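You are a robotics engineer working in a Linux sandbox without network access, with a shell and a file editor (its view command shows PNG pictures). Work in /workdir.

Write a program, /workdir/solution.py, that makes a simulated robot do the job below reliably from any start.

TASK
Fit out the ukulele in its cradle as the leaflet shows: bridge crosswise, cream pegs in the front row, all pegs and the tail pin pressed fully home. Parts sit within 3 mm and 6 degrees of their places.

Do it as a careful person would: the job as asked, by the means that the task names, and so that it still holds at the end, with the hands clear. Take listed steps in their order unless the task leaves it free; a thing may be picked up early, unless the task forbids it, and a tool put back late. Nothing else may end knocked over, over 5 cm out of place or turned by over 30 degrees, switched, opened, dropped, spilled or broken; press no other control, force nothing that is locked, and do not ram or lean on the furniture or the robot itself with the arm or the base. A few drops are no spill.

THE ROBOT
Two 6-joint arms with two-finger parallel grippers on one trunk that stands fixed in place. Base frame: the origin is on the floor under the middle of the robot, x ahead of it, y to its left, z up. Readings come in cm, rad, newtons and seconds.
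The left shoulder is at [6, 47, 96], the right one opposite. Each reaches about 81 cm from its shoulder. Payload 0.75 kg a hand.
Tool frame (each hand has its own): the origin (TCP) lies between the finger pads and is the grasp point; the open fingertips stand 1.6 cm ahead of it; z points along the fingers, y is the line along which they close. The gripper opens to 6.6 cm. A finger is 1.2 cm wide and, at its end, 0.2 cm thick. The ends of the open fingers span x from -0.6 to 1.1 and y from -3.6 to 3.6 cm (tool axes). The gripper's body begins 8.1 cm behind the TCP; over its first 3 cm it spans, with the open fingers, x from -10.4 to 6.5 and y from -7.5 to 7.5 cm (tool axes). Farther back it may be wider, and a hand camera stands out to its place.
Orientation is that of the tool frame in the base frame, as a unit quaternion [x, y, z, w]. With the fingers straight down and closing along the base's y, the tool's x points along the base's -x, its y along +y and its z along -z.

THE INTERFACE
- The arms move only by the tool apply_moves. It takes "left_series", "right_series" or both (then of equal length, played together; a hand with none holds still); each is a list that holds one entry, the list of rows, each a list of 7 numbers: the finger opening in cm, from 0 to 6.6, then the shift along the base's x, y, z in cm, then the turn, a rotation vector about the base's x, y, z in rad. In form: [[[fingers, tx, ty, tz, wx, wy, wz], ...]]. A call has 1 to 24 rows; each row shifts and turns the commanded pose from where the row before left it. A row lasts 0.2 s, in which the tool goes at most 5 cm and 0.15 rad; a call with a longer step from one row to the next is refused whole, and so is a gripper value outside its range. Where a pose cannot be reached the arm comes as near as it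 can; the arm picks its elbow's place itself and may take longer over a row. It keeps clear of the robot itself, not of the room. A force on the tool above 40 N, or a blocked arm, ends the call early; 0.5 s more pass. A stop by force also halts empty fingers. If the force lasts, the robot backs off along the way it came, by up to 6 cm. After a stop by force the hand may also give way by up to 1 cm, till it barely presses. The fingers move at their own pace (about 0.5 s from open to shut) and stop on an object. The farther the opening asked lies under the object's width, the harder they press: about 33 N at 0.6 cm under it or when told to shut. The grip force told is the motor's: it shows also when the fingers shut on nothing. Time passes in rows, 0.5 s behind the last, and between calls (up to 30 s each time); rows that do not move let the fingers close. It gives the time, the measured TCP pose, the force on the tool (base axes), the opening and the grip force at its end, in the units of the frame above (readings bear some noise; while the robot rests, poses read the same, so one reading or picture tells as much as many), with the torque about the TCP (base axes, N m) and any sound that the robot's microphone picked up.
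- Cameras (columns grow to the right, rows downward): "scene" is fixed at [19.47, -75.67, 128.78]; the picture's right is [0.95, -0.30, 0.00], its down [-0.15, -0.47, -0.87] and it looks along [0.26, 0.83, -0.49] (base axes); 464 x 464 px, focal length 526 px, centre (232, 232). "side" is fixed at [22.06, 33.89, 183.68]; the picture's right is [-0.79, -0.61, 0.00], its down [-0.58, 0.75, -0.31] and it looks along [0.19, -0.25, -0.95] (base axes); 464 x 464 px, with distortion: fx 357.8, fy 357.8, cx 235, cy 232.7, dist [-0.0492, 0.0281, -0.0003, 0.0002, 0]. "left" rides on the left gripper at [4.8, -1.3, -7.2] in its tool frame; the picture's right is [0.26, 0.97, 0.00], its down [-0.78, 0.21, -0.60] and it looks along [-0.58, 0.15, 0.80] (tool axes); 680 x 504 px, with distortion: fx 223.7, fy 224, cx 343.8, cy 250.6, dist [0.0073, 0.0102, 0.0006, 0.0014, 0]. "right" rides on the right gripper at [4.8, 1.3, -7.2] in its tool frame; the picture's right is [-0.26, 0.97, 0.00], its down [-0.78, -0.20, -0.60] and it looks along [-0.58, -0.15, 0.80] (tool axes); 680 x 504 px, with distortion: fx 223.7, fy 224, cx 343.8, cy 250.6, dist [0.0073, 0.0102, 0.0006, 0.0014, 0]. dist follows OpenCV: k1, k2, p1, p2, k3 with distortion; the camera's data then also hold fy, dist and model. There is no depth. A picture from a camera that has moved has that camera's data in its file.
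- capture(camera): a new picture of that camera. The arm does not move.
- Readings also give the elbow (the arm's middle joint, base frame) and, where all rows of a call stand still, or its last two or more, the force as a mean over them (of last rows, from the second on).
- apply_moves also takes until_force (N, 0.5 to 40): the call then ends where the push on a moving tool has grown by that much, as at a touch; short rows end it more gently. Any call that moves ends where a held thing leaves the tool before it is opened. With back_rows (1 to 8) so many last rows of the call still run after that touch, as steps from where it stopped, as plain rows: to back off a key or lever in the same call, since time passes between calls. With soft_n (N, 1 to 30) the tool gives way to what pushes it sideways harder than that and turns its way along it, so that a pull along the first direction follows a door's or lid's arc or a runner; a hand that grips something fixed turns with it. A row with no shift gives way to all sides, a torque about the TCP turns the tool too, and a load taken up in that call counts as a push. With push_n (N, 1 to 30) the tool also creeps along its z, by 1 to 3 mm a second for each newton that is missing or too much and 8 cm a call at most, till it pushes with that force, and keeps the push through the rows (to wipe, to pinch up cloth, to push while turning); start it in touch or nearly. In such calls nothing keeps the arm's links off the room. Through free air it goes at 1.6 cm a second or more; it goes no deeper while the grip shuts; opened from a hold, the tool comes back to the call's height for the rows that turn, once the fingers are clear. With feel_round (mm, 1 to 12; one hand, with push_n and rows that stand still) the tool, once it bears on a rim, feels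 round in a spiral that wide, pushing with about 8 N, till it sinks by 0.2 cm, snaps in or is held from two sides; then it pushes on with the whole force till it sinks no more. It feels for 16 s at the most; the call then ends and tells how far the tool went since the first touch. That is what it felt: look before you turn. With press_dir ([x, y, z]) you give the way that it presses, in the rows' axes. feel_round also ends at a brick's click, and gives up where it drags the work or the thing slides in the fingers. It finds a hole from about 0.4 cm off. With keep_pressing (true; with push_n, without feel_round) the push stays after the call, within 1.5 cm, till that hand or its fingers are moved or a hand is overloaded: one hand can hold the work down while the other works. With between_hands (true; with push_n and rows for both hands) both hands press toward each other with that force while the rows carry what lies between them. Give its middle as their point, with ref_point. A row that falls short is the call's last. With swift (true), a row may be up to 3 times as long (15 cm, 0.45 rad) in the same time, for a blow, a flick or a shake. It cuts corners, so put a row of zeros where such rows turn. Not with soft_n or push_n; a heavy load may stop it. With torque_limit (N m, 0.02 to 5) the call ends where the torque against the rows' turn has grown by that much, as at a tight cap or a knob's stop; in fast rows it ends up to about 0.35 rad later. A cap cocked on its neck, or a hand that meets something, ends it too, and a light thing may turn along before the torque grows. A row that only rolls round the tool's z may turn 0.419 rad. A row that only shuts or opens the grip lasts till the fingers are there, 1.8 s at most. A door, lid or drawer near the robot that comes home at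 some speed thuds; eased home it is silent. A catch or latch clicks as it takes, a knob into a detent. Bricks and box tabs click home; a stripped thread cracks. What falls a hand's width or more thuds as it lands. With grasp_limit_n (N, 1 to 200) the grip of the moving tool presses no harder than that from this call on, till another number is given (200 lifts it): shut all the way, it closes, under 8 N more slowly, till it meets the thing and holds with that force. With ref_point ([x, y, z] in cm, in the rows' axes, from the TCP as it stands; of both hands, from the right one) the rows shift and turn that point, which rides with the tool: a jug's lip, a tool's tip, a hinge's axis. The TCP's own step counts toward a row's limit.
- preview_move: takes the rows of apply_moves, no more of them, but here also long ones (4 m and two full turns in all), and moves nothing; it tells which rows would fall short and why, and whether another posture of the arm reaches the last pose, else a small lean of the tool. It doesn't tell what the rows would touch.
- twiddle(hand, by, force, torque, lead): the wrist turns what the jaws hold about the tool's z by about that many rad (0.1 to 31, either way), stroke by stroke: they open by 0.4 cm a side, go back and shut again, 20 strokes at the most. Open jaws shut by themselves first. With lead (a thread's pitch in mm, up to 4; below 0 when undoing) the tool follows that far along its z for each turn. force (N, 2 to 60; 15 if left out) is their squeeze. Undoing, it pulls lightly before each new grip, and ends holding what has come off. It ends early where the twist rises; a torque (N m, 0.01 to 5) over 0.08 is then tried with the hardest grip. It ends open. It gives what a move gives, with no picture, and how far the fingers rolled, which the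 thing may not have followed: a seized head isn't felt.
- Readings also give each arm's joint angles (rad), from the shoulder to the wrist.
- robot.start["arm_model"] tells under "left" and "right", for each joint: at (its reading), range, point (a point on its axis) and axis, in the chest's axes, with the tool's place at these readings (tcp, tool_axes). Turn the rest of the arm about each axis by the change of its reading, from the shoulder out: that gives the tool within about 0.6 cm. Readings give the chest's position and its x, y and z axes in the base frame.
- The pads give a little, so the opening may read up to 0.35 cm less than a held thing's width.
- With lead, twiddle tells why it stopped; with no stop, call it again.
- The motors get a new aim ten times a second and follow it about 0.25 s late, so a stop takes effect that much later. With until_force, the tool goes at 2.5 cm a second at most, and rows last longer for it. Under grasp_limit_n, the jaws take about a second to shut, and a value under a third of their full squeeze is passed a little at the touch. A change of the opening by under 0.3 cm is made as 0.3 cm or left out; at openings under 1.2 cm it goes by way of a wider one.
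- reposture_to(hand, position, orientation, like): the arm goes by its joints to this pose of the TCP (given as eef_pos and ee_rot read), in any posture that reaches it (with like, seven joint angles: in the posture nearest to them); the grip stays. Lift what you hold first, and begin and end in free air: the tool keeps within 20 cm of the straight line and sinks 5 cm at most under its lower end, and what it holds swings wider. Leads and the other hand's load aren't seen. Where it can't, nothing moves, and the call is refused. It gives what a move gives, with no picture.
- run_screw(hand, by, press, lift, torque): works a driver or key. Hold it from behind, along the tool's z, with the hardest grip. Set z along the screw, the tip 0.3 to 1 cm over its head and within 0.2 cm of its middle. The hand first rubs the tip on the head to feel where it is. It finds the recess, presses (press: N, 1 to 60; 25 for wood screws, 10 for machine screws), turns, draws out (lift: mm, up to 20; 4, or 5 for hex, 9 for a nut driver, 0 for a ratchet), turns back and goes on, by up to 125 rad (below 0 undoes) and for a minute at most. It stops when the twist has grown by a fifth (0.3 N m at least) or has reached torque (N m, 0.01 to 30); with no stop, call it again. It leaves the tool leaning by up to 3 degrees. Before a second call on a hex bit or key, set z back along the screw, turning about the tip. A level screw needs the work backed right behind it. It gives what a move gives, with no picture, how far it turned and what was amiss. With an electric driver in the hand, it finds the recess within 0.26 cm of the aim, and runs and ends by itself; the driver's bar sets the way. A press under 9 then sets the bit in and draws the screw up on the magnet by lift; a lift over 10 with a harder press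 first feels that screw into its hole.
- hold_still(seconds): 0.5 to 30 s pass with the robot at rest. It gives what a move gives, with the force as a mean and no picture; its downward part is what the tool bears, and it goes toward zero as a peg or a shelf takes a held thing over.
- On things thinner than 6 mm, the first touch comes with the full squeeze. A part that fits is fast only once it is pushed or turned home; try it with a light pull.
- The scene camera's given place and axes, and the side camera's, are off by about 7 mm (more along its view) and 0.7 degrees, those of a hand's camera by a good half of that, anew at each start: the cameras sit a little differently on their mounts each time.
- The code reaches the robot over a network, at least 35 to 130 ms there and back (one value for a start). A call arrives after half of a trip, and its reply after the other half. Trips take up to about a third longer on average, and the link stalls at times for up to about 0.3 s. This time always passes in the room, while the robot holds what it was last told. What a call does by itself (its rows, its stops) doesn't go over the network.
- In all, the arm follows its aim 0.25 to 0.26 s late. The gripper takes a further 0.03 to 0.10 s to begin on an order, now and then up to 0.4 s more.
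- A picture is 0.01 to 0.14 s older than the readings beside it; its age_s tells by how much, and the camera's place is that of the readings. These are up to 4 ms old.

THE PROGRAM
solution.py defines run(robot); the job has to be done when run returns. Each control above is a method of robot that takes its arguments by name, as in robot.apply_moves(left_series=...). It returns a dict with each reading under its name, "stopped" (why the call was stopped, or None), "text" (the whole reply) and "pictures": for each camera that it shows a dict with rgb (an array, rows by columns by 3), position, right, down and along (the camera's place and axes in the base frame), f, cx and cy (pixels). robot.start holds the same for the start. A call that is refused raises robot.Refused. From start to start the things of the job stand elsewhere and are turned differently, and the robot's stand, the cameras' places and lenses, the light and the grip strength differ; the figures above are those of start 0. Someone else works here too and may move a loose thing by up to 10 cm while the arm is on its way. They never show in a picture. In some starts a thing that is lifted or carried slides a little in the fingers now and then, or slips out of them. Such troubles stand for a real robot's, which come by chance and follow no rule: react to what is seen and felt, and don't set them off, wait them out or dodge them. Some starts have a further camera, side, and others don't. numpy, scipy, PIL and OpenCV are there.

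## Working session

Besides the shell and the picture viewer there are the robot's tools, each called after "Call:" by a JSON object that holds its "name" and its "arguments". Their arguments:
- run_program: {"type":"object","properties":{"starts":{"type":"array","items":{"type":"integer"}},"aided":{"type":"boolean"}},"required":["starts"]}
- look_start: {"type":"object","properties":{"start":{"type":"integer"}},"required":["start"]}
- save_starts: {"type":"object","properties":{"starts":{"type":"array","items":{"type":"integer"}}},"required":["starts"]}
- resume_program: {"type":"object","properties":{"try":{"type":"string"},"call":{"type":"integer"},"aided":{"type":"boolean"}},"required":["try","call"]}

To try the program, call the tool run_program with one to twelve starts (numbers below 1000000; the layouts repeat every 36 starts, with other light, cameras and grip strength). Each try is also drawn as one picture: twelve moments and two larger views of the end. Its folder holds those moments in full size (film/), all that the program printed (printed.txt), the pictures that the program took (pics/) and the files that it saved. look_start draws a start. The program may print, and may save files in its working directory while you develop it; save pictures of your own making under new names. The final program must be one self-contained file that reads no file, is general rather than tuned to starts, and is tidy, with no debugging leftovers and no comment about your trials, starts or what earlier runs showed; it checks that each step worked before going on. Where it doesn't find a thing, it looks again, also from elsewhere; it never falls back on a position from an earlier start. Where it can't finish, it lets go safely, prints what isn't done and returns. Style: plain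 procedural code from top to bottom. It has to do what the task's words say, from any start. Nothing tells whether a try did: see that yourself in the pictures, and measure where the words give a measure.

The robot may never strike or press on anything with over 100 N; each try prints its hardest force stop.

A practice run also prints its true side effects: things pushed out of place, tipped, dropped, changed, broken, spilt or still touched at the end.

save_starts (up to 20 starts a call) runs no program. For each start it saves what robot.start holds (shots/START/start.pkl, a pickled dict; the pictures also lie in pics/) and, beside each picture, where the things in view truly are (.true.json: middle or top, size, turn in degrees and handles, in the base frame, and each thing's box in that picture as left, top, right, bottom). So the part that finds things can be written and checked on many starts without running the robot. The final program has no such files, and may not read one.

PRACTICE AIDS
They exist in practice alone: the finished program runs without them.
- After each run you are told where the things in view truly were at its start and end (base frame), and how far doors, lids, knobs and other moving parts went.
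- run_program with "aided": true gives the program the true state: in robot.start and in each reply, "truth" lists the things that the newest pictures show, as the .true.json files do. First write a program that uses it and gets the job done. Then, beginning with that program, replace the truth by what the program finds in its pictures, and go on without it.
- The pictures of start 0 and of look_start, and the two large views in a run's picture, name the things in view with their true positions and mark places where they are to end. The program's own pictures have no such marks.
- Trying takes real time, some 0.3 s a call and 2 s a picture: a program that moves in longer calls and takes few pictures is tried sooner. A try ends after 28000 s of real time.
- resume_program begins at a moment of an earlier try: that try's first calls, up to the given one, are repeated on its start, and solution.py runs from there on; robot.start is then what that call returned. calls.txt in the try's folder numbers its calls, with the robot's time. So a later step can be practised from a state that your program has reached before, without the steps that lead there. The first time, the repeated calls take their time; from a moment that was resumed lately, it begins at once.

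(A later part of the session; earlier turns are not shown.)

```bash
cd /workdir; cat src/40_scene.py; cat src/70_survey.py
```

```text
# ---------------------------------------------------------------- where things are, and how well that is known
# Each thing (the table and the hands too) has a pose on what carries it. One covariance spans them all.

TABLE_HEIGHT = 74.0
# By how much a thing's height (cm) and its turns about x and y (degrees) may differ from those of a way it can lie.
LEVEL, TUMBLED, LEANING = (0.02, 0.2, 0.2), (0.15, 5, 20), (0.5, 16, 16)
MAP_CORNER, MAP_SIZE, MAP_STEP = np.array([15.0, -75.0]), (425, 750), 0.2


def add_thing(world, name, **facts):
    count = len(world["cov"])
    world["cov"] = np.pad(world["cov"], (0, 6))
    world["things"][name] = dict(name=name, slot=slice(count, count + 6), on=None, local=None, **facts)
    return world["things"][name]


def place_of(thing):
    return thing["local"] if thing["on"] is None else place_of(thing["on"]) @ thing["local"]


def known(thing):
    return thing["local"] is not None and (thing["on"] is None or known(thing["on"]))


def carrier_axes(thing):
    return np.kron(np.eye(2), np.eye(3) if thing["on"] is None else place_of(thing["on"])[:3, :3])


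def loosen(world, thing, cov):
    axes = carrier_axes(thing)
    world["cov"][thing["slot"], thing["slot"]] += axes.T @ cov @ axes


def put(world, thing, T, cov, on=None):
    thing.update(on=on, local=T if on is None else inv(place_of(on)) @ T)
    world["cov"][thing["slot"], :] = world["cov"][:, thing["slot"]] = 0
    loosen(world, thing, cov)


def sway(world, thing, point):
    """How a point that rides with the thing is twisted by errors in all the poses."""
    rates = np.zeros((6, len(world["cov"])))
    while thing is not None:
        arm = np.eye(6)
        arm[:3, 3:] = -skew(point - place_of(thing)[:3, 3])
        rates[:, thing["slot"]] = arm @ carrier_axes(thing)
        thing = thing["on"]
    return rates


def around_it(world, *but):
    return [(t["form"], place_of(t)) for t in world["things"].values() if "form" in t and known(t) and not any(t is b for b in but)]


def in_the_way(world, view, thing):
    return around_it(world, thing) + [(view["fingers"], place_of(view["arm"]))]


def doubt_of(world, view, thing):
    point = place_of(thing)[:3, 3]
    rates = sway(world, thing, point) - sway(world, view["arm"], point)
    return rates, rates @ world["cov"] @ rates.T + spread(0.005, 0.02)


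def sighting(world, view, thing, slack=0, start=None, tries=3):
    return fit(view, thing["form"], place_of(thing), doubt_of(world, view, thing)[1] + slack, in_the_way(world, view, thing), start, tries)


def locate(world, view, thing, least=0.5, slack=None, start=None, loose=None):
    """Fits a thing where it is expected, or within a slack (its own, or that of what is loose) if it fits much better there.
    If it is found, corrects its pose, the hand's, and all that hangs on them."""
    if not known(thing):
        return False
    found, loose = sighting(world, view, thing, start=start), loose or thing
    if slack is not None and found["share"] < 0.8:
        moved = sighting(world, view, thing, lever(slack, place_of(thing)[:3, 3] - place_of(loose)[:3, 3]), tries=thing.get("tries", 3))
        if merit(moved) > 1.35 * merit(found) and moved["share"] > least:
            loosen(world, loose, slack)
            found = moved
    if found["share"] < least - 0.1 * (found["count"] > 150) or found["count"] < 12:
        return False
    rates, cov = doubt_of(world, view, thing)
    seen = inv(view["pose"]) @ found["pose"]
    gain = world["cov"] @ rates.T @ np.linalg.inv(cov)
    world["cov"] -= gain @ (cov - found["cov"]) @ gain.T
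    for _ in range(3):
        step = gain @ twist_to(place_of(thing), view["pose"] @ seen)
        for other in filter(known, world["things"].values()):
            other["local"] = twisted(other["local"], step[other["slot"]])
        view["pose"] = place_of(view["arm"]) @ view["arm"]["mount"]
    return True


def cells(points):
    return np.clip(np.round((points[..., :2] - MAP_CORNER) / MAP_STEP).astype(int), 0, np.array(MAP_SIZE) - 1)


def cell_points(stride=1):
    return np.stack(np.meshgrid(*(np.arange(0, n, stride) for n in MAP_SIZE), indexing="ij"), -1) * MAP_STEP + MAP_CORNER


def height_map(world, *but):
    """The height of the table and of what stands on it, seen from above."""
    heights, points = np.full(MAP_SIZE, place_of(world["things"]["table"])[2, 3], np.float32), cell_points()
    placed, ukulele = around_it(world, *but), world["things"]["ukulele"]
    for form, T in placed + ([(leaflet_shape(), place_of(ukulele))] if known(ukulele) else []):
        for piece in form["solids"]:
            corners = cells(carry(T, piece["points"]))
            (x0, y0), (x1, y1) = corners.min(0), corners.max(0) + 1
            normals = piece["planes"][:, :3] @ T[:3, :3].T
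            normals[np.abs(normals[:, 2]) < 1e-6, 2] = 1e-6
            z = -(points[x0:x1, y0:y1] @ normals[:, :2].T + piece["planes"][:, 3] - normals @ T[:3, 3]) / normals[:, 2]
            top, bottom = z[..., normals[:, 2] > 0].min(-1), z[..., normals[:, 2] < 0].max(-1)
            heights[x0:x1, y0:y1] = np.maximum(heights[x0:x1, y0:y1], np.where(top > bottom, top, 0))
    return heights


def under(grid, points):
    where = cells(points)
    return grid[where[..., 0], where[..., 1]]


def corners_of(form):
    return np.vstack([piece["points"] for piece in form["solids"]])


def lying(thing, degrees):
    """The thing turned about x and set down, with the middle of its first piece over the origin."""
    T = spin("x", degrees)
    middle = carry(T, thing["form"]["solids"][0]["middle"])
    return shifted(T, [-middle[0], -middle[1], thing.get("raised", 0) - carry(T, corners_of(thing["form"]))[:, 2].min()])


def probes_of(form, T):
    """Points on top of a shape with their paints, and points just outside it at its foot and at its top."""
    corners, dice = carry(T, corners_of(form)), np.random.default_rng(0)
    gap = 0.5 + 0.03 * np.ptp(corners[:, :2], axis=0).max()
    points = dice.uniform(corners[:, :2].min(0) - gap, corners[:, :2].max(0) + gap, (900, 2))
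    above = pose([0, 0, 500], about(0, np.pi))
    depth, paints = cast(np.c_[points * [1, -1] / 500, np.ones(len(points))], pieces_of(dict(pose=above), [(form, T)]))
    on = np.isfinite(depth)
    away = np.linalg.norm(points[:, None] - points[on], axis=-1).min(1)
    ring = points[(away > 0.6 * gap) & (away < 1.2 * gap)][:40]
    rows = np.concatenate([np.flatnonzero(on & (paints == paint))[:40] for paint in np.unique(paints[on])])
    return np.c_[points, 500 - depth][rows], paints[rows], [at_height(ring, z) for z in (corners[:, 2].min(), corners[:, 2].max())]


def ground_in(view, others):
    """Where the picture shows the table, or other things that are known to stand there."""
    covered = np.zeros(view["rgb"].shape[:2], np.float32)
    for piece, T in pieces_of(view, others):
        points = carry(T, piece["points"])
        if points[:, 2].min() > 0.5:
            cv2.fillConvexPoly(covered, cv2.convexHull(to_pixels(view, flatten(points)).clip(-2000, 2000).astype(np.int32)), 0.7)
    return np.maximum(paint_map(view, PAINT["table"]), covered)


def guesses(world, view, thing, heights):
    """Poses at which the picture has the thing's paints and the ground round them, the likeliest few for each way it can lie."""
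    others, best = in_the_way(world, view, thing), []
    first = thing["form"]["solids"][0]
    size = np.ptp(corners_of(thing["form"])[:, :2], axis=0).max()
    spots = cell_points(2 + int(size / 12)).reshape(-1, 2)
    spots = np.c_[spots, under(heights, spots)]
    spots = spots[spots[:, 2] < heights.min() + (7 if "hand" in thing else 1)]
    ground, bare = ground_in(view, others), paint_map(view, PAINT["table"])
    for tip, period in thing["lies"][:None if world["begun"] else 1]:
        base, paint = lying(thing, tip), thing["form"]["solids"][-1 if tip else 0]["paint"]
        shows = cv2.dilate(paint_map(view, paint, 1.5), np.ones((9, 9))) * (1 - bare) > 0.3
        middles = spots + carry(base, first["middle"])
        pixels, ahead = project(view, middles), carry(inv(view["pose"]), middles)
        sight = np.minimum(45 + size, 3 * (view["pose"][2, 3] - middles[:, 2]))
        rows = np.flatnonzero(in_frame(view, pixels) & (ahead[:, 2] > 3) & (np.linalg.norm(ahead, axis=1) < sight))
        rows = rows[shows[tuple(pixels[rows].round().astype(int).T[::-1])]]
        depth, cover = cast(ahead[rows] / ahead[rows, 2:], pieces_of(view, others))
        rows = rows[depth > ahead[rows, 2] + np.where(cover == paint, 5, 0)][:30000]
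        if not len(rows):
            continue
        clear = lookup(ground, project(view, spots[rows, None] + at_height(circle(min(size / 2 + 1, 8), n=12), 0))).mean(1)
        rows = np.random.default_rng(0).permutation(rows[clear >= min(0.5, clear.max() - 0.2)])[:1200]
        (inner, paints, outer), found, most = probes_of(thing["form"], base), [], len(best) + 5
        for yaw in np.arange(-period / 2, period / 2, np.clip(300 / size, 5, 20)):
            R = spin("z", yaw)
            inside = project(view, spots[rows, None] + carry(R, inner))
            outside = [project(view, spots[rows, None] + carry(R, ring)) for ring in outer]
            score = sum(lookup(paint_map(view, p), inside[:, paints == p], cv2.BORDER_CONSTANT).sum(1) for p in set(paints)) / len(paints)
            ringed = np.maximum(*(lookup(ground, ring) for ring in outside)).mean(1)
            score += ringed - (ringed < 0.25) - lookup(bare, inside).mean(1)
            found += [(score[k], shifted(R @ base, spots[rows[k]])) for k in np.argsort(-score)[:12]]
        for score, T in sorted(found, key=lambda pair: -pair[0]):
            if score > 0.8 and len(best) < most and all(np.any(apart(T, other) > [1 + size / 25, 40]) for other in best):
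                best.append(T)
    return best


def worth(thing, found):
    """The share of a thing's edges that were found, marked down if they are few for its size."""
    return found["share"] * min(found["count"] / max(30, 5 * np.ptp(corners_of(thing["form"]), axis=0).max()), 1)


def standing_out(view, form, T):
    """By how much more the picture has a shape's paints just inside its outline than outside it. Naught if the fingers hide much of it."""
    s, whole = (edge_samples(view, [(shape(form["solids"]), T)], others) for others in ([(view["fingers"], place_of(view["arm"]))], ()))
    if len(s["pixels"]) <= 0.6 * len(whole["pixels"]):
        return 0.0
    sides = np.array([s["pixels"] + gap * s["outward"] for gap in (-2, 5)])
    inside, outside = sum(lookup(paint_map(view, p), sides[:, s["inside"] == p]).sum(1) for p in set(s["inside"]))
    return (inside - outside) / len(s["pixels"])


def search(world, view, thing, least=0.65):
    """Looks for a thing anywhere in the picture: resting flat or in its seat, or, if that fits much worse, leaning or on its head."""
    table, best = world["things"]["table"], None
    heights = height_map(world, thing, *(part for part in world["parts"] if np.ptp(corners_of(part["form"])) < 6))
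    rough, tried = 0.4 + np.ptp(corners_of(thing["form"])) / 40, guesses(world, view, thing, heights)
    if "hand" in thing:
        tried += list(twins(thing, place_of(thing["host"]) @ thing["seat"])[:4])
    for leaning in (False, True)[:1 + ("hand" in thing)]:
        for T in tried if least < 0.9 else ():
            slant = LEANING if leaning else thing.get("slant", TUMBLED if 45 < lean(T) < 135 and is_round(thing) else LEVEL)
            camera = sway(world, table, T[:3, 3]) - sway(world, view["arm"], T[:3, 3])
            cov = spread([rough, rough, slant[0]], [*slant[1:], 10], about(2, heading(T) * DEG)) + camera @ world["cov"] @ camera.T
            found = fit(view, thing["form"], T, cov, in_the_way(world, view, thing), tries=1)
            if 0.35 < found["share"] < 0.75:
                found = fit(view, thing["form"], T, cov, in_the_way(world, view, thing))
            middle = carry(found["pose"], thing["form"]["solids"][0]["middle"])
            score = worth(thing, found) - 0.25 * (lean(T) > 135) - max(0.5 - standing_out(view, thing["form"], found["pose"]), 0)
            if score > least and under(heights, middle) < max(middle[2], under(heights, T[:3, 3]) + 0.1):
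                best, least = (T, found["pose"], slant), score
        least += 0.12
    return best is not None and settle_on(world, view, thing, *best)


def settle_on(world, view, thing, guess, seen, slant):
    """Enters a thing that rests on its support like the guess and shows in the picture at the pose seen."""
    T = twisted(guess, twist_to(guess, seen) * [1, 1, 0, 0, 0, 1])
    put(world, thing, T, spread([5, 5, slant[0]], [*slant[1:], 30], about(2, heading(T) * DEG)), world["things"]["table"])
    return locate(world, view, thing, start=seen)


def in_plain_view(world, view, thing):
    placed = [(thing["form"], place_of(thing))]
    shown, whole = (len(edge_samples(view, placed, others, 2.5)["pixels"]) for others in (in_the_way(world, view, thing), ()))
    return shown > max(30, 0.6 * whole) and in_frame(view, project(view, place_of(thing)[:3, 3]), 25)


def vacated(view, thing):
    """Whether the picture shows the bare table where the thing should be."""
    middles = carry(place_of(thing), [piece["middle"] for piece in thing["form"]["solids"]])
    return lookup(paint_map(view, PAINT["table"], 1.5), project(view, middles)[None]).mean() > 0.5


def review(world, view, thing):
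    """Checks a thing's place against the picture, and searches the picture for it if it is unknown or not where it was."""
    there = worth(thing, sighting(world, view, thing)) if known(thing) else 0
    if there < 0.7 and (not known(thing) or in_plain_view(world, view, thing)):
        if search(world, view, thing, max(0.65, there + 0.12)):
            return True
        if there < 0.5 and known(thing) and vacated(view, thing):
            thing["local"] = None
    return locate(world, view, thing)


# ---------------------------------------------------------------- finding the things

# Places (x, y, z, tilt) from which a hand's camera takes in the table.
STATIONS = {"left": [(48, 10, 98, 15), (42, 5, 96, 0), (44, 36, 98, 0), (52, 36, 98, 25), (34, 28, 96, 0)],
            "right": [(48, -10, 98, 15), (42, -5, 96, 0), (44, -36, 98, 0), (52, -30, 98, 20), (34, -24, 96, 0)]}
PARKED = {"left": (36, 46, 102, 0), "right": (36, -46, 102, 0)}
WORK_AREA = (26, -54), (72, 54)


def park(world, arm):
    if not arm.get("parked"):
        travel(world, arm, pointing(arm, *PARKED[arm["name"]]))
        arm["parked"] = True


def call_up(world, arm):
    """Gives an arm the table to itself."""
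    for other in world["arms"]:
        if other is not arm:
            park(world, other)
    if arm.get("parked"):
        arm.update(parked=False, astray=True)


def stock(world, view, holder):
    """Enters what stands in a holder, which is turned whichever way round the picture bears out.
    A part that was taken out may lie elsewhere."""
    parts = [part for part in world["parts"] if part.get("kept", [None])[0] is holder and not known(part)]
    fingers = [(view["fingers"], place_of(view["arm"]))]
    ways = [holder["local"] @ spin("z", degrees) for degrees in (0, 180)]
    shares = np.array([[fit(view, part["form"], place_of(holder["on"]) @ way @ part["kept"][1], spread(0.2, 1), fingers, tries=1)["share"]
                        for part in parts] for way in ways])
    best = shares.sum(1).argmax()
    whole = in_frame(view, project(view, carry(place_of(holder), corners_of(holder["form"]))), -10).all()
    if shares[best].sum() > (0.3 if whole else 0.5) * len(parts) + 0.15:
        holder.update(local=ways[best], stocked=True)
        for part, share in zip(parts, shares[best]):
            if share > 0.6 or "hand" not in part:
                put(world, part, place_of(holder) @ part["kept"][1], lever(spread([0.04, 0.04, 0.02], [1.5, 1.5, 5]), -1.3 * UP), holder)
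        for part, share in zip(parts, shares[best]):
            if "hand" in part:
                search(world, view, part, max(0.65, share + 0.1))


def unstock(world, holder):
    holder.update(stocked=False, local=None)
    for part in world["parts"]:
        if part["on"] is holder:
            part.update(on=None, local=None)


def forget(world, part):
    """Marks a part as lost, and with it the holder that it stood in."""
    support = part["on"]
    part.update(last=place_of(part)[:3, 3], on=None, local=None)
    if support.get("stocked"):
        unstock(world, support)


def take_stock(world, view):
    """Checks or finds all that stands free on the table."""
    for thing in world["things"].values():
        if "form" not in thing or "done" in thing or thing.get("stocked") or thing["name"] == "ukulele" and view["arm"]["placed"]:
            continue
        if thing["name"] in ("rack", "block"):
            if search(world, view, thing):
                stock(world, view, thing)
        elif "kept" not in thing or "hand" in thing and thing["on"] is not thing["kept"][0]:
            review(world, view, thing)


def survey(world, enough, jitter=0.0):
    """Looks over the table from one station after another till there is enough."""
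    for arm in world["arms"]:
        for k, (x, y, z, tilt) in enumerate(STATIONS[arm["name"]]):
            if enough(arm, k):
                break
            call_up(world, arm)
            travel(world, arm, pointing(arm, x + jitter, y + 2 * jitter, z - abs(jitter), tilt))
            take_stock(world, look(world, arm))


def set_up(robot):
    """The world before anything is seen: the table, the hands, and the parts with their seats, in the leaflet's order."""
    world = dict(robot=robot, things={}, cov=np.zeros((0, 0)), parts=[], heard="", begun=False)
    put(world, add_thing(world, "table"), pose([50, 0, TABLE_HEIGHT]), spread([0, 0, 0.5], 0))
    world["arms"] = [add_arm(world, hand) for hand in ("left", "right")]
    ukulele, rack, block = (add_thing(world, name, **KINDS[name]) for name in ("ukulele", "rack", "block"))

    def add_part(name, kind, host, place, kept=None):
        part = add_thing(world, name, kind=kind, host=host, seat=pose(place), tried=[], **KINDS[kind])
        if kept:
            part["kept"] = kept[0], pose(kept[1])
        world["parts"].append(part)
        return part

    soundboard = add_part("soundboard", "soundboard", ukulele, (0, 0, -0.6))
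    add_part("fretboard", "fretboard", ukulele, (0, FRETBOARD_MIDDLE, 0))
    add_part("nut", "nut", ukulele, (0, NUT_SLOT, -0.6))
    add_part("saddle", "saddle", soundboard, (0, 0, 1.2), (block, (0, 3, 0.5)))
    add_part("tail pin", "tail pin", ukulele, (0, TAIL_HOLE, -1.35), (rack, (0, -10, 0.4)))
    for k, (x, y) in enumerate(MEDALLION_PITS):
        add_part(f"medallion {k + 1}", "medallion", ukulele, (x, y, -0.6))
    for colour, x in PEG_ROWS.items():
        for k, y in enumerate(PEG_COLUMNS):
            add_part(f"{colour} peg {k + 1}", f"{colour} peg", ukulele, (x, y, -1.35), (rack, (2.75 * np.sign(x), 10 - 5 * k, 0.4)))
    return world
```

```bash
cd /workdir; cat src/30_vision.py; cat src/35_things.py
```

```text
# ---------------------------------------------------------------- fitting shapes to pictures

GAMMA = 2.2
BLOOM = 0.3
SHAPE_ERROR = 0.03


def restore_red(rgb, table):
    """Gives burnt-out pixels the red that the warm paints of the job have for their green and blue."""
    red, green, blue = np.moveaxis((rgb + 1) / table, -1, 0)
    ceiling = max(np.percentile(red[::4, ::4], 99.8), 1.3)
    burnt = np.clip((red / ceiling - 0.91) / 0.04, 0, 1) * (red > 1.07 * green)
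    rgb[..., 0] += burnt * np.maximum(green * np.minimum(1.55 * (green / blue) ** 1.5, 1.5) - red, 0) * table[0]


def read_picture(picture):
    """A picture brought to even exposure, with the colour of the table in it and the camera's lens."""
    rgb = picture["rgb"].astype(np.float32)
    few = rgb[::4, ::4].reshape(-1, 3)
    log = np.log(few + 2)
    bright = np.percentile(few[:, 1], 80)
    green = (2 * log[:, 1] - log[:, 0] - log[:, 2] > 0.25) & (log[:, 1] > log[:, 0] + 0.03) & (few[:, 1] > 0.35 * bright)
    table = np.median(few[green], axis=0) if green.mean() > 0.01 else np.array([0.83, 1, 0.76]) * 0.8 * bright
    gain = 120 / max(table[1], 5)
    restore_red(rgb, table + 1)
    return dict(rgb=rgb * np.float32(gain), table=np.log(table * gain + 6).astype(np.float32), maps={},
                dist=np.array(picture.get("dist", np.zeros(5)), float), focal=np.array([picture["f"], picture.get("fy", picture["f"])]),
                centre=np.array([picture["cx"], picture["cy"]]) - 0.5)


def to_pixels(view, flat):
    """Pixels of points given on the plane one unit ahead of the camera."""
    k1, k2, p1, p2, _ = view["dist"]
    x, y = np.clip(flat[..., 0], -4, 4), np.clip(flat[..., 1], -4, 4)
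    r2 = x * x + y * y
    gain = 1 + k1 * r2 + k2 * r2 * r2
    bent = np.stack([x * gain + 2 * p1 * x * y + p2 * (r2 + 2 * x * x), y * gain + p1 * (r2 + 2 * y * y) + 2 * p2 * x * y], -1)
    return bent * view["focal"] + view["centre"]


def flatten(points):
    return points[..., :2] / np.maximum(points[..., 2:], 0.3)


def project(view, points):
    return to_pixels(view, flatten(carry(inv(view["pose"]), points)))


def in_frame(view, pixels, margin=3):
    height, width = view["rgb"].shape[:2]
    return ((pixels >= margin) & (pixels <= [width - 1 - margin, height - 1 - margin])).all(-1)


def lookup(image, pixels, border=cv2.BORDER_REPLICATE):
    return cv2.remap(image, pixels.astype(np.float32), None, cv2.INTER_LINEAR, borderMode=border)


def hues(view, rgb):
    log = np.log(np.maximum(rgb, 0) + 6) - view["table"]
    return np.stack([log[..., 0] - log[..., 1], log[..., 2] - log[..., 1], log[..., 1]], -1)


def likeness(hue, boxes):
    excess = [np.maximum(np.maximum(boxes[..., k, :, 0] - hue, hue - boxes[..., k, :, 1]), 0) / PAINT_SOFT for k in range(3)]
    return np.exp(-0.5 * np.min([np.einsum("...i,...i", e, e) for e in excess], axis=0))


def paint_map(view, paint, blur=0):
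    maps = view["maps"]
    if "hue" not in maps:
        maps["hue"] = hues(view, cv2.GaussianBlur(view["rgb"], (0, 0), 0.7))
    if (paint, blur) not in maps:
        maps[paint, blur] = (cv2.GaussianBlur(paint_map(view, paint), (0, 0), blur) if blur
                             else likeness(maps["hue"], PAINT_BOX[paint]))
    return maps[paint, blur]


def cast(rays, pieces, own=None):
    """Depth and paint of what rays from the camera meet first. Pieces are (solid, its pose in the camera's frame)."""
    depth, paint = np.full(len(rays), np.inf), np.full(len(rays), PAINT["any"])
    directions = unit(rays)
    for k, (piece, T) in enumerate(pieces):
        middle = carry(T, piece["middle"])
        far = np.linalg.norm(middle)
        near = directions @ middle > (np.sqrt(far ** 2 - piece["radius"] ** 2) if far > piece["radius"] else -far)
        if own is not None:
            near &= own != k
        if not near.any():
            continue
        normals = piece["planes"][:, :3] @ T[:3, :3].T
        offsets = piece["planes"][:, 3] - normals @ T[:3, 3]
        rate = rays[near] @ normals.T
        rate[np.abs(rate) < 1e-9] = 1e-9
        t = -offsets / rate
        front, back = np.where(rate < 0, t, 0).max(1), np.where(rate > 0, t, np.inf).min(1)
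        hit = (front < back) & (front < depth[near])
        rows = np.flatnonzero(near)[hit]
        depth[rows], paint[rows] = front[hit], piece["paint"]
    return depth, paint


def pieces_of(view, placed):
    to_camera = inv(view["pose"])
    return [(piece, to_camera @ T) for form, T in placed for piece in form["solids"]]


def edge_samples(view, placed, others=(), step=3.0, margin=2.0):
    """Points along the edges of the placed shapes that the camera sees past each other and the other shapes."""
    rows, count = [np.zeros((0, 10))], 0
    for form, T in placed:
        C = inv(view["pose"]) @ T
        m = form["marks"]
        a, b = carry(C, m[:, :3]), carry(C, m[:, 3:6])
        wall_seen = (np.cross(b - a, C[:3, 2]) * a).sum(1) < 0
        along, inward = (flatten(a + 0.01 * unit(step)) - flatten(a) for step in (b - a, np.cross(C[:3, 2], b - a)))
        breadth = 100 * view["focal"][0] * m[:, 10] * np.abs((unit(along)[:, ::-1] * inward) @ [1, -1])
        facing = np.clip((-unit(a) @ C[:3, 2] - 0.12) / 0.55, 0, 1)
        keep = (facing > 0.05) & (breadth > 2.4) & ((m[:, 9] == 0) | ((m[:, 9] > 0) == wall_seen))
        rows.append(np.c_[b, a, m[:, 6:8], m[:, 8] * facing ** 2, np.full(len(m), -1)][keep])
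        for piece in form["solids"]:
            points = carry(C, piece["points"])
            if piece["weight"] and points[:, 2].min() > 0.5:
                rim = points[cv2.convexHull(flatten(points).astype(np.float32) * 200, returnPoints=False)[:, 0]]
                rest = np.tile([piece["paint"], PAINT["any"], piece["weight"], count], (len(rim), 1))
                rows.append(np.c_[rim, np.roll(rim, -1, 0), rest])
            count += 1
    rows = np.vstack(rows)
    rows = rows[(rows[:, 2] > 0.5) & (rows[:, 5] > 0.5)]
    ends = to_pixels(view, flatten(rows[:, :6].reshape(-1, 2, 3)))
    lengths = np.minimum(np.linalg.norm(ends[:, 1] - ends[:, 0], axis=1), 900)
    total = np.cumsum(lengths)
    places = np.arange(step / 2, total[-1], step) if len(rows) else np.zeros(0)
    k = np.searchsorted(total, places)
    share = 1 - (total[k] - places) / np.maximum(lengths[k], 1e-9)
    rows = rows[k]
    share = share * rows[:, 2] / (share * rows[:, 2] + (1 - share) * rows[:, 5])
    points = rows[:, :3] + share[:, None] * (rows[:, 3:6] - rows[:, :3])
    flat = flatten(points)
    pixels = to_pixels(view, flat)
    along = unit(to_pixels(view, flatten(points + 1e-3 * unit(rows[:, 3:6] - rows[:, :3]))) - pixels)
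    outward = np.c_[along[:, 1], -along[:, 0]]
    keep = in_frame(view, pixels)
    rows, points, flat, pixels, outward = (v[keep] for v in (rows, points, flat, pixels, outward))
    inside, outside, own = rows[:, 6].astype(int), rows[:, 7].astype(int), rows[:, 9].astype(int)
    pieces, strangers = pieces_of(view, placed), pieces_of(view, others)
    keep = np.ones(len(rows), bool)
    for side in (-1, 1):
        rays = np.c_[flat + side * margin * outward / view["focal"], np.ones(len(flat))]
        (depth, paint), (cover, cover_paint) = cast(rays, pieces, own), cast(rays, strangers)
        keep &= (depth > points[:, 2] - np.where(own < 0, 0.25 + 0.035 * points[:, 2], 0.1)) & (cover > points[:, 2] - 0.1)
    keep &= (own < 0) | (np.where(depth < cover, paint, cover_paint) != inside)
    found = dict(points=carry(view["pose"], points), pixels=pixels, outward=outward, inside=inside, outside=outside, weight=rows[:, 8],
                 error=np.clip(SHAPE_ERROR * view["focal"][0] / points[:, 2], 1, 2))
    return {name: values[keep] for name, values in found.items()}


def pixel_rates(view, points, pivot):
    """How the pixels of points move as their body is twisted about the pivot."""
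    base = project(view, points)
    rates = np.stack([(project(view, points + 0.01 * e) - base) / 0.01 for e in np.eye(3)], -1)
    return np.concatenate([rates, -rates @ skew(points - pivot)], -1)


def find_edges(view, samples, reach):
    """For each sample: how far outward its edge lies in the picture, and how well that edge matches its paints."""
    pixels, outward = samples["pixels"], samples["outward"]
    steps = np.arange(-2 * (reach + 2), 2 * (reach + 2) + 1) / 2
    line = pixels[:, None] + steps[:, None] * outward[:, None]
    along = (outward[:, ::-1] * [1, -1])[:, None]
    profile = sum(lookup(view["rgb"], line + s * along) for s in (-0.8, 0, 0.8)) / 3
    hue = hues(view, profile)
    inner, outer = hue[:, :-8], hue[:, 8:]
    box_in, box_out = PAINT_BOX[samples["inside"]][:, None], PAINT_BOX[samples["outside"]][:, None]
    match = np.where((samples["outside"] == PAINT["any"])[:, None], 1 - 0.7 * likeness(outer, box_in), likeness(outer, box_out))
    match = match * likeness(inner, box_in)
    contrast = profile[:, 8:] - profile[:, :-8]
    slope = ((profile[:, 5:-3] - profile[:, 3:-5]) * unit(contrast)).sum(-1)
    level = profile[:, 4:-4].mean(-1) + 25
    quality = match * np.clip(slope / level / 0.12 - 0.25, 0, 1)
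    peak = (slope[:, 1:-1] >= slope[:, :-2]) & (slope[:, 1:-1] > slope[:, 2:])
    offsets = steps[5:-5]
    appeal = peak * quality[:, 1:-1] * np.sqrt(np.maximum(slope[:, 1:-1], 0)) * np.exp(-(offsets / reach) ** 2)
    k, n = appeal.argmax(1), np.arange(len(pixels))
    light = (profile[n[:, None], k[:, None] + np.arange(1, 10)] / 120) ** GAMMA
    rise = np.maximum(((light[:, 2:] - light[:, :-2]) * unit(light[:, -1] - light[:, 0])[:, None]).sum(-1), 1e-6) ** 3
    return offsets[k] + rise @ np.arange(-3, 4) / 2 / rise.sum(1), quality[n, k + 1] * peak[n, k]


def sift(view, form, T, cov, others, blurs, dice):
    """The pose within the covariance at which the shape's paints best lie on those of the picture."""
    start, root = T, np.linalg.cholesky(cov)
    mean, scatter = np.zeros(6), 2 * np.eye(6)
    for blur in blurs:
        T = twisted(start, root @ mean)
        s = edge_samples(view, [(form, T)], others, step=max(2.0, blur), margin=1.0)
        if len(s["pixels"]) < 8:
            return T
        thin = slice(None, None, 1 + len(s["pixels"]) // 260)
        s = {name: values[thin] for name, values in s.items()}
        rates = pixel_rates(view, s["points"], T[:3, 3]) @ root
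        free = s["outside"] == PAINT["any"]
        centre = mean
        for _ in range(3):
            tries = np.r_[[mean], dice.multivariate_normal(mean, scatter, 500)]
            pixels = s["pixels"] + np.einsum("nij,kj->kni", rates, tries - centre)
            score = np.zeros(pixels.shape[:2])
            for paint in np.unique(s["inside"]):
                rows, image = s["inside"] == paint, paint_map(view, paint, blur)
                span = (blur + 0.7) * s["outward"][rows]
                score[:, rows] = lookup(image, pixels[:, rows] - span) - lookup(image, pixels[:, rows] + span)
            for paint in np.unique(s["outside"][~free]):
                rows, image = s["outside"] == paint, paint_map(view, paint, blur)
                span = (blur + 0.7) * s["outward"][rows]
                score[:, rows] = (score[:, rows] + lookup(image, pixels[:, rows] + span) - lookup(image, pixels[:, rows] - span)) / 2
            total = (score * in_frame(view, pixels, 0)).mean(1) - 0.002 * (tries ** 2).sum(1)
            best = tries[np.argsort(-total)[:25]]
            mean, scatter = best[:6].mean(0), 0.85 * np.cov(best.T) + 0.2 * scatter
    return twisted(start, root @ mean)


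def snap(view, form, expected, cov, others, T):
    """Draws the shape's edges from pose T onto those of the picture, where all of them may lie outward by the bloom (pixels)."""
    prior = np.diag(np.full(7, BLOOM ** -2))
    prior[:6, :6] = np.linalg.inv(cov)
    for reach in (5, 3, 2):
        s = edge_samples(view, [(form, T)], others, step=2.5)
        if len(s["pixels"]) < 8:
            return dict(pose=expected, cov=cov, share=0.0, count=0)
        offsets, quality = find_edges(view, s, reach)
        rates = np.c_[np.einsum("ni,nij->nj", s["outward"], pixel_rates(view, s["points"], T[:3, 3])), np.ones(len(offsets))]
        offsets, rates = offsets / s["error"], rates / s["error"][:, None]
        gone, twist = np.r_[twist_to(expected, T), 0], np.zeros(7)
        for scale in np.geomspace(0.6 * reach, 0.22 * reach + 0.1, 6):
            weight = 1.5 * quality * s["weight"] / (1 + ((offsets - rates @ twist) / scale) ** 2) ** 2
            information = prior + (rates.T * weight) @ rates
            twist = np.linalg.solve(information, (rates.T * weight) @ offsets - prior @ gone)
        T = twisted(T, twist[:6])
    good = (quality > 0.25) & (np.abs(offsets - rates @ twist) < 1.0)
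    share = np.average(good, weights=s["weight"]) / form["showing"]
    return dict(pose=T, cov=np.linalg.inv(information)[:6, :6], share=share, count=int(good.sum()))


def merit(found):
    return found["share"] * found["count"] ** 0.5


def fit(view, form, T, cov, others=(), start=None, tries=3):
    """Fits a shape that is expected at T, within cov (start: where it is known to show). Gives its pose,
    that pose's covariance, the share of its visible edges that were found, and their number.
    Tries after the third begin at random poses, since a pattern may fit half well a step aside."""
    best = snap(view, form, T, cov, others, T if start is None else start)
    s = edge_samples(view, [(form, T)], others, step=6)
    if start is not None or len(s["pixels"]) < 4:
        return best
    rates = np.einsum("ni,nij->nj", s["outward"], pixel_rates(view, s["points"], T[:3, 3]))
    doubt = np.sqrt(np.einsum("ni,ij,nj", rates, cov, rates) / len(rates))
    blurs = [blur for blur in (16, 10, 6, 3, 1.5) if blur <= max(1.5, min(doubt, 0.3 * np.ptp(s["pixels"], axis=0).max()))]
    dice, rough = np.random.default_rng(0), T
    for attempt in range(tries):
        if attempt < 3:
            rough = sift(view, form, rough, cov, others, blurs, dice)
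        else:
            rough = sift(view, form, twisted(T, dice.multivariate_normal(np.zeros(6), cov / 2)), cov / 4, others, blurs[-4:], dice)
        found = snap(view, form, T, cov, others, rough)
        if merit(found) > 1.05 * merit(best):
            best = found
        if best["share"] > 0.75 or attempt > 1 and (best["share"] > 0.62 or len(s["pixels"]) < 120):
            break
    return best


# ---------------------------------------------------------------- the things of the job (cm)

# The ukulele's frame: the middle of the sound hole on the top face, y toward the tail.
HALF_BODY = np.array([[1.31, 10.54], [2.92, 10.26], [4.39, 9.63], [5.78, 8.57], [6.83, 7.08], [7.68, 5.47], [8.14, 3.41],
                      [8.33, 1.2], [8.31, -1.02], [7.83, -3.04], [7.08, -5.52], [5.88, -8.11], [5.12, -10.37], [4.55, -12.34],
                      [3.43, -14.69], [2.36, -16.59], [2.2, -18.0], [2.11, -25.0], [2.11, -31.89], [2.78, -33.09],
                      [3.72, -34.65], [3.85, -37.0], [3.95, -41.0], [3.97, -44.61], [3.45, -45.83], [2.53, -46.48], [1.38, -46.9]])
TOP_HEIGHT = 3.8
TAIL_HOLE, FRETBOARD_MIDDLE, NUT_SLOT, DOWELS = 8.3, -21.15, -31.85, (-14.5, -27.5)
MEDALLION_PITS = [(2.7, -8.5), (-2.7, -8.5)]
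PEG_ROWS, PEG_COLUMNS = {"black": 2.3, "cream": -2.3}, (-35.5, -38.5, -41.5, -44.5)
FINGERTIP = np.array([0.34, 0.0, 1.6])


def mirrored(half):
    return np.r_[half[::-1], half * [-1, 1]]


def ukulele_shape():
    edges = [marks(mirrored(HALF_BODY), -0.1, 4, "orange", "table", 0.3, -1),
             marks(mirrored(HALF_BODY), -2.5, 4, "orange", "any", 0.1, 1),
             marks(circle(0.43, 0, TAIL_HOLE, 16), 0, 0.85, "ink", "orange"),
             marks(oblong(3.66, 0.87, 0, NUT_SLOT), 0, 0.85, "ink", "orange", 0.5),
             marks(circle(5.05, n=48), 0, 0.5, "any", "orange", 0.3, -1)]
    for k in range(36):
        angles, radii = (10 * k + np.array([-4.18, 0, 4.18])) * DEG, np.array([5.47, 6.59, 5.47])
        edges.append(marks(np.c_[radii * np.cos(angles), radii * np.sin(angles)], 0, 0.5, "ink", "orange", closed=False))
    edges += [marks(circle(0.435, x, y, 16), 0, 0.85, "ink", "orange") for x in PEG_ROWS.values() for y in PEG_COLUMNS]
    edges += [marks(circle(1.45, x, y), 0, 1.5, "any", "orange", 0.5, -1) for x, y in MEDALLION_PITS]
    solids = [prism(mirrored(HALF_BODY[a:b]) * [0.97, 1], -2.5, -0.1, "orange", 0) for a, b in ((15, 19), (0, 16), (18, 27))]
    solids += [prism(circle(4.6), -1, -0.09, "ink", 0)] + [lathe([(0.3, 0), (0.3, 0.66), (0.19, 0.9)], "cream", 1, 0, y) for y in DOWELS]
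    return shape(solids, edges)


def fingers_shape(width):
    """The two fingers at that opening, in the tool's frame."""
    wedge = np.array([(0.84, 0, 1.6), (-0.165, 0, 1.6), (0.84, 0.18, 1.6), (-0.165, 0.18, 1.6), (1.9, 0.55, -3.75), (1.9, 2.55, -3.75),
                      (-2.69, 0.71, -5.45), (-2.69, 2.85, -5.45), (1.57, 0.7, -5.45), (1.57, 2.5, -5.45)])
    bulge = [(1.8, -3.75), (2.32, -4.27), (2.58, -4.85), (2.45, -5.45), (1.8, -5.85), (1.8, -9), (-2.8, -9), (-2.8, -5.3), (-0.3, -3.8)]
    root = np.array([(x, y, z) for x, z in bulge for y in (0.15 - 0.1 * z, 3.1)])
    return shape([solid(points * [1, side, 1] + [0, side * width / 2, 0], "black", weight)
                  for side in (-1, 1) for points, weight in ((wedge, 1), (root, 0))])


def peg_shape(paint):
    return shape([lathe([(0.3, 0), (0.4, 0.15), (0.4, 1.35)], paint, 0.2), lathe([(0.68, 1.35), (0.68, 1.56)], paint),
                  lathe([(0.36, 1.56), (0.36, 2.39)], paint), lathe([(0.64, 2.39), (0.8, 2.54), (0.8, 3.62), (0.58, 3.9)], paint)])


def pin_shape():
    rings = [marks(circle(r), z, 0.8, "brass", "brass", 0.6, wall) for r, z, wall in ((0.6, 3.18, 0), (0.9, 2.87, 1), (0.9, 1.96, 1))]
    return shape([lathe([(0.3, 0), (0.4, 0.15), (0.4, 1.35)], "brass", 0.3), lathe([(0.75, 1.35), (0.75, 1.57)], "brass", 0.6),
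                  lathe([(0.45, 1.57), (0.9, 1.96), (0.9, 2.87), (0.6, 3.18)], "brass")], rings, 0.82)


def medallion_shape():
    angles = np.arange(7, 18) * np.pi / 6
    petal = np.c_[0.72 + 0.45 * np.cos(angles), 0.26 * np.sin(angles)]
    return shape([prism(circle(0.9), 1.3, 1.401, "petal", 0), lathe([(1.4, 0), (1.4, 1.2), (1.23, 1.4)], "shell", 0.5)],
                 [marks(petal @ about(2, k * np.pi / 3)[:2, :2], 1.4, 0.5, "petal", closed=False) for k in range(6)])


def soundboard_shape():
    return shape([prism(oblong(5.4, 1.8), 0.6, 1.8, "brown", 1.5), prism(circle(5, n=48), 0, 0.6, "wood", 0.7)],
                 [marks(oblong(4.47, 0.48), 1.8, 0.48, "ink", weight=0.5)])


def fretboard_shape():
    holes = [marks(circle(0.356, 0, y, 12), 0.86, 0.69, "any", "brown", 2) for y in (6.65, -6.39)]
    frets = [21.36 - 31.56 * 2 ** (-k / 12) for k in (1, *range(3, 13), 14, 15)]
    sides = [marks(np.array([[-1.9, y - side * 0.055], [1.9, y - side * 0.055]])[::-side], 0.915, 0.3, "brown", weight=0.3, closed=False)
             for y in frets for side in (-1, 1)]
    return shape([prism(oblong(4.19, 20.42, 0, 0.03), 0, 0.8, "brown")], holes + sides)


def rack_shape():
    return shape([prism(oblong(9.43, 23.9), 0, 1.75, "wood")])


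def block_shape():
    return shape([prism(oblong(6, 10), 0, 1.0, "wood")], [marks(oblong(3.65, 0.9, 0, y), 1.0, 0.9, "any", "wood", 0.2) for y in (-3, 3)])


def leaflet_shape():
    """The room behind the ukulele in which the leaflet leans back."""
    return shape([solid([(x, y, z - TOP_HEIGHT) for x, z in ((10, 0), (24, 27), (45, 27), (45, 0)) for y in (-56, 14)], "any", 0)])


def across(axis, width, heights, drawback=0.0):
    return [(np.array([0, 0, z]), np.eye(3)["xy".index(axis)], width, drawback + 0.3 * k) for k, z in enumerate(heights)]


# What is known of each kind of thing:
#   form, raised     its shape, and how far over the table it rests
#   tries            how often to try to fit that shape to a picture
#   lies, slant      the ways it can lie (turn about x, and the turn about z after which it looks the same), and how unevenly
#   pinches          where to take it (point, closing direction, width, drawback)
#   alike            the step between turns that fit its seat alike
#   foot, depth      the points that go into its seat, and how deep
#   slotted          whether that seat is a slot, on whose end it may ride
#   lookout          from where to look at the seat before the part hides it
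#   cants, lead      by how many degrees to dip its far side along x and y, and how far short of the seat to land it
#   bearing          how far below to aim while it bears on the rim
#   entry, home      from what depth on it is caught, and how near the bottom it counts as home
#   play, askew      the covariance of its pose in its seat, and of what it may be off if it has not got in
#   pushes, presses  the forces (and rockings) with which to push it in from the grip, and those with which to press it from above
#   holds            where the ukulele is to be held down meanwhile
LOOSE_FIT = dict(depth=0.6, bearing=0.1, entry=0.06, home=0.27, slotted=False, pushes=(), presses=(6, 10),
                 play=spread([0.03, 0.03, 0.2], 2), askew=spread([0.1, 0.1, 0.4], 6))
SLOT_FIT = dict(LOOSE_FIT, lies=[(0, 180), (90, 180)], alike=180, slotted=True,
                play=spread([0.15, 0.03, 0.2], [2, 6, 0.5]), askew=spread([0.2, 0.05, 0.4], [3, 8, 0.5]))
PUSH_FIT = dict(LOOSE_FIT, lies=[(0, 15), (83, 360), (180, 15)], alike=15, foot=at_height(circle(0.3, n=8), 0), depth=1.35,
                cants=[(0, 0)], lead=(0, 0), bearing=0.5, entry=0.2, home=-np.inf,
                pushes=((7, ()), (14, (-1.2, 1.0))), presses=(19, 22, 25, 22, 25, 28, 22, 25, 28, 30))
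KINDS = {
    "ukulele": dict(form=ukulele_shape(), lies=[(0, 360)], raised=TOP_HEIGHT - 2.5, tries=18),
    "rack": dict(form=rack_shape(), lies=[(0, 180)]),
    "block": dict(form=block_shape(), lies=[(0, 180)]),
    "soundboard": dict(LOOSE_FIT, form=soundboard_shape(), lies=[(0, 180)], alike=180, foot=at_height(circle(5), 0),
                       cants=[(1.8, 1.8)], lead=(0.25, 0.25), pinches=across("y", 1.8, [1.1]) + across("x", 5.4, [1.1], 2.0)),
    "fretboard": dict(LOOSE_FIT, form=fretboard_shape(), lies=[(0, 180)], alike=360, raised=0.4, slant=(0.4, 3, 10), tries=8,
                      foot=np.array([[0, y - FRETBOARD_MIDDLE, 0] for y in DOWELS]), depth=0.9, lookout=(-4.5, 0, 0),
                      cants=[(0, 0), (-5, 0), (-10, 0)], lead=(0.03, 0.03), bearing=0.4, entry=0.19,
                      askew=spread([0.3, 0.4, 0.5], [3, 14, 3]),
                      pinches=[(np.array([0, y, 0.4]), np.eye(3)[0], 4.2, (y / 6) ** 2) for y in range(-8, 9, 2)]),
    "nut": dict(SLOT_FIT, form=shape([prism(oblong(3.6, 0.8), 0, 1.8, "ebony")]), foot=at_height(oblong(3.6, 0.8), 0),
                cants=[(4, 4)], lead=(0.4, 0.13), pinches=across("y", 0.8, [1.1, 1.35, 1.55, 1.7]) + across("x", 3.6, [1.1, 1.4], 0.6)),
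    "saddle": dict(SLOT_FIT, form=shape([prism(oblong(4.4, 0.4), 0, 1.9, "cream")]), foot=at_height(oblong(4.4, 0.4), 0),
                   cants=[(3.5, 6)], lead=(0.4, 0.12), pinches=across("y", 0.4, [1.2]) + across("x", 4.4, [1.2], 0.6)),
    "medallion": dict(LOOSE_FIT, form=medallion_shape(), lies=[(0, 60), (90, 360), (180, 15)], alike=15, foot=at_height(circle(1.4), 0),
                      cants=[(6, 6)], lead=(0.25, 0.25), pinches=across("x", 2.8, [0.85])),
    "tail pin": dict(PUSH_FIT, form=pin_shape(), pinches=across("x", 1.8, [2.2]), holds=[np.array([0, -40, 0])]),
    "cream peg": dict(PUSH_FIT, form=peg_shape("cream"), pinches=across("x", 1.6, [2.75])),
    "black peg": dict(PUSH_FIT, form=peg_shape("ebony"), pinches=across("x", 1.6, [2.75])),
}


def is_round(part):
    return part["alike"] <= 15
```

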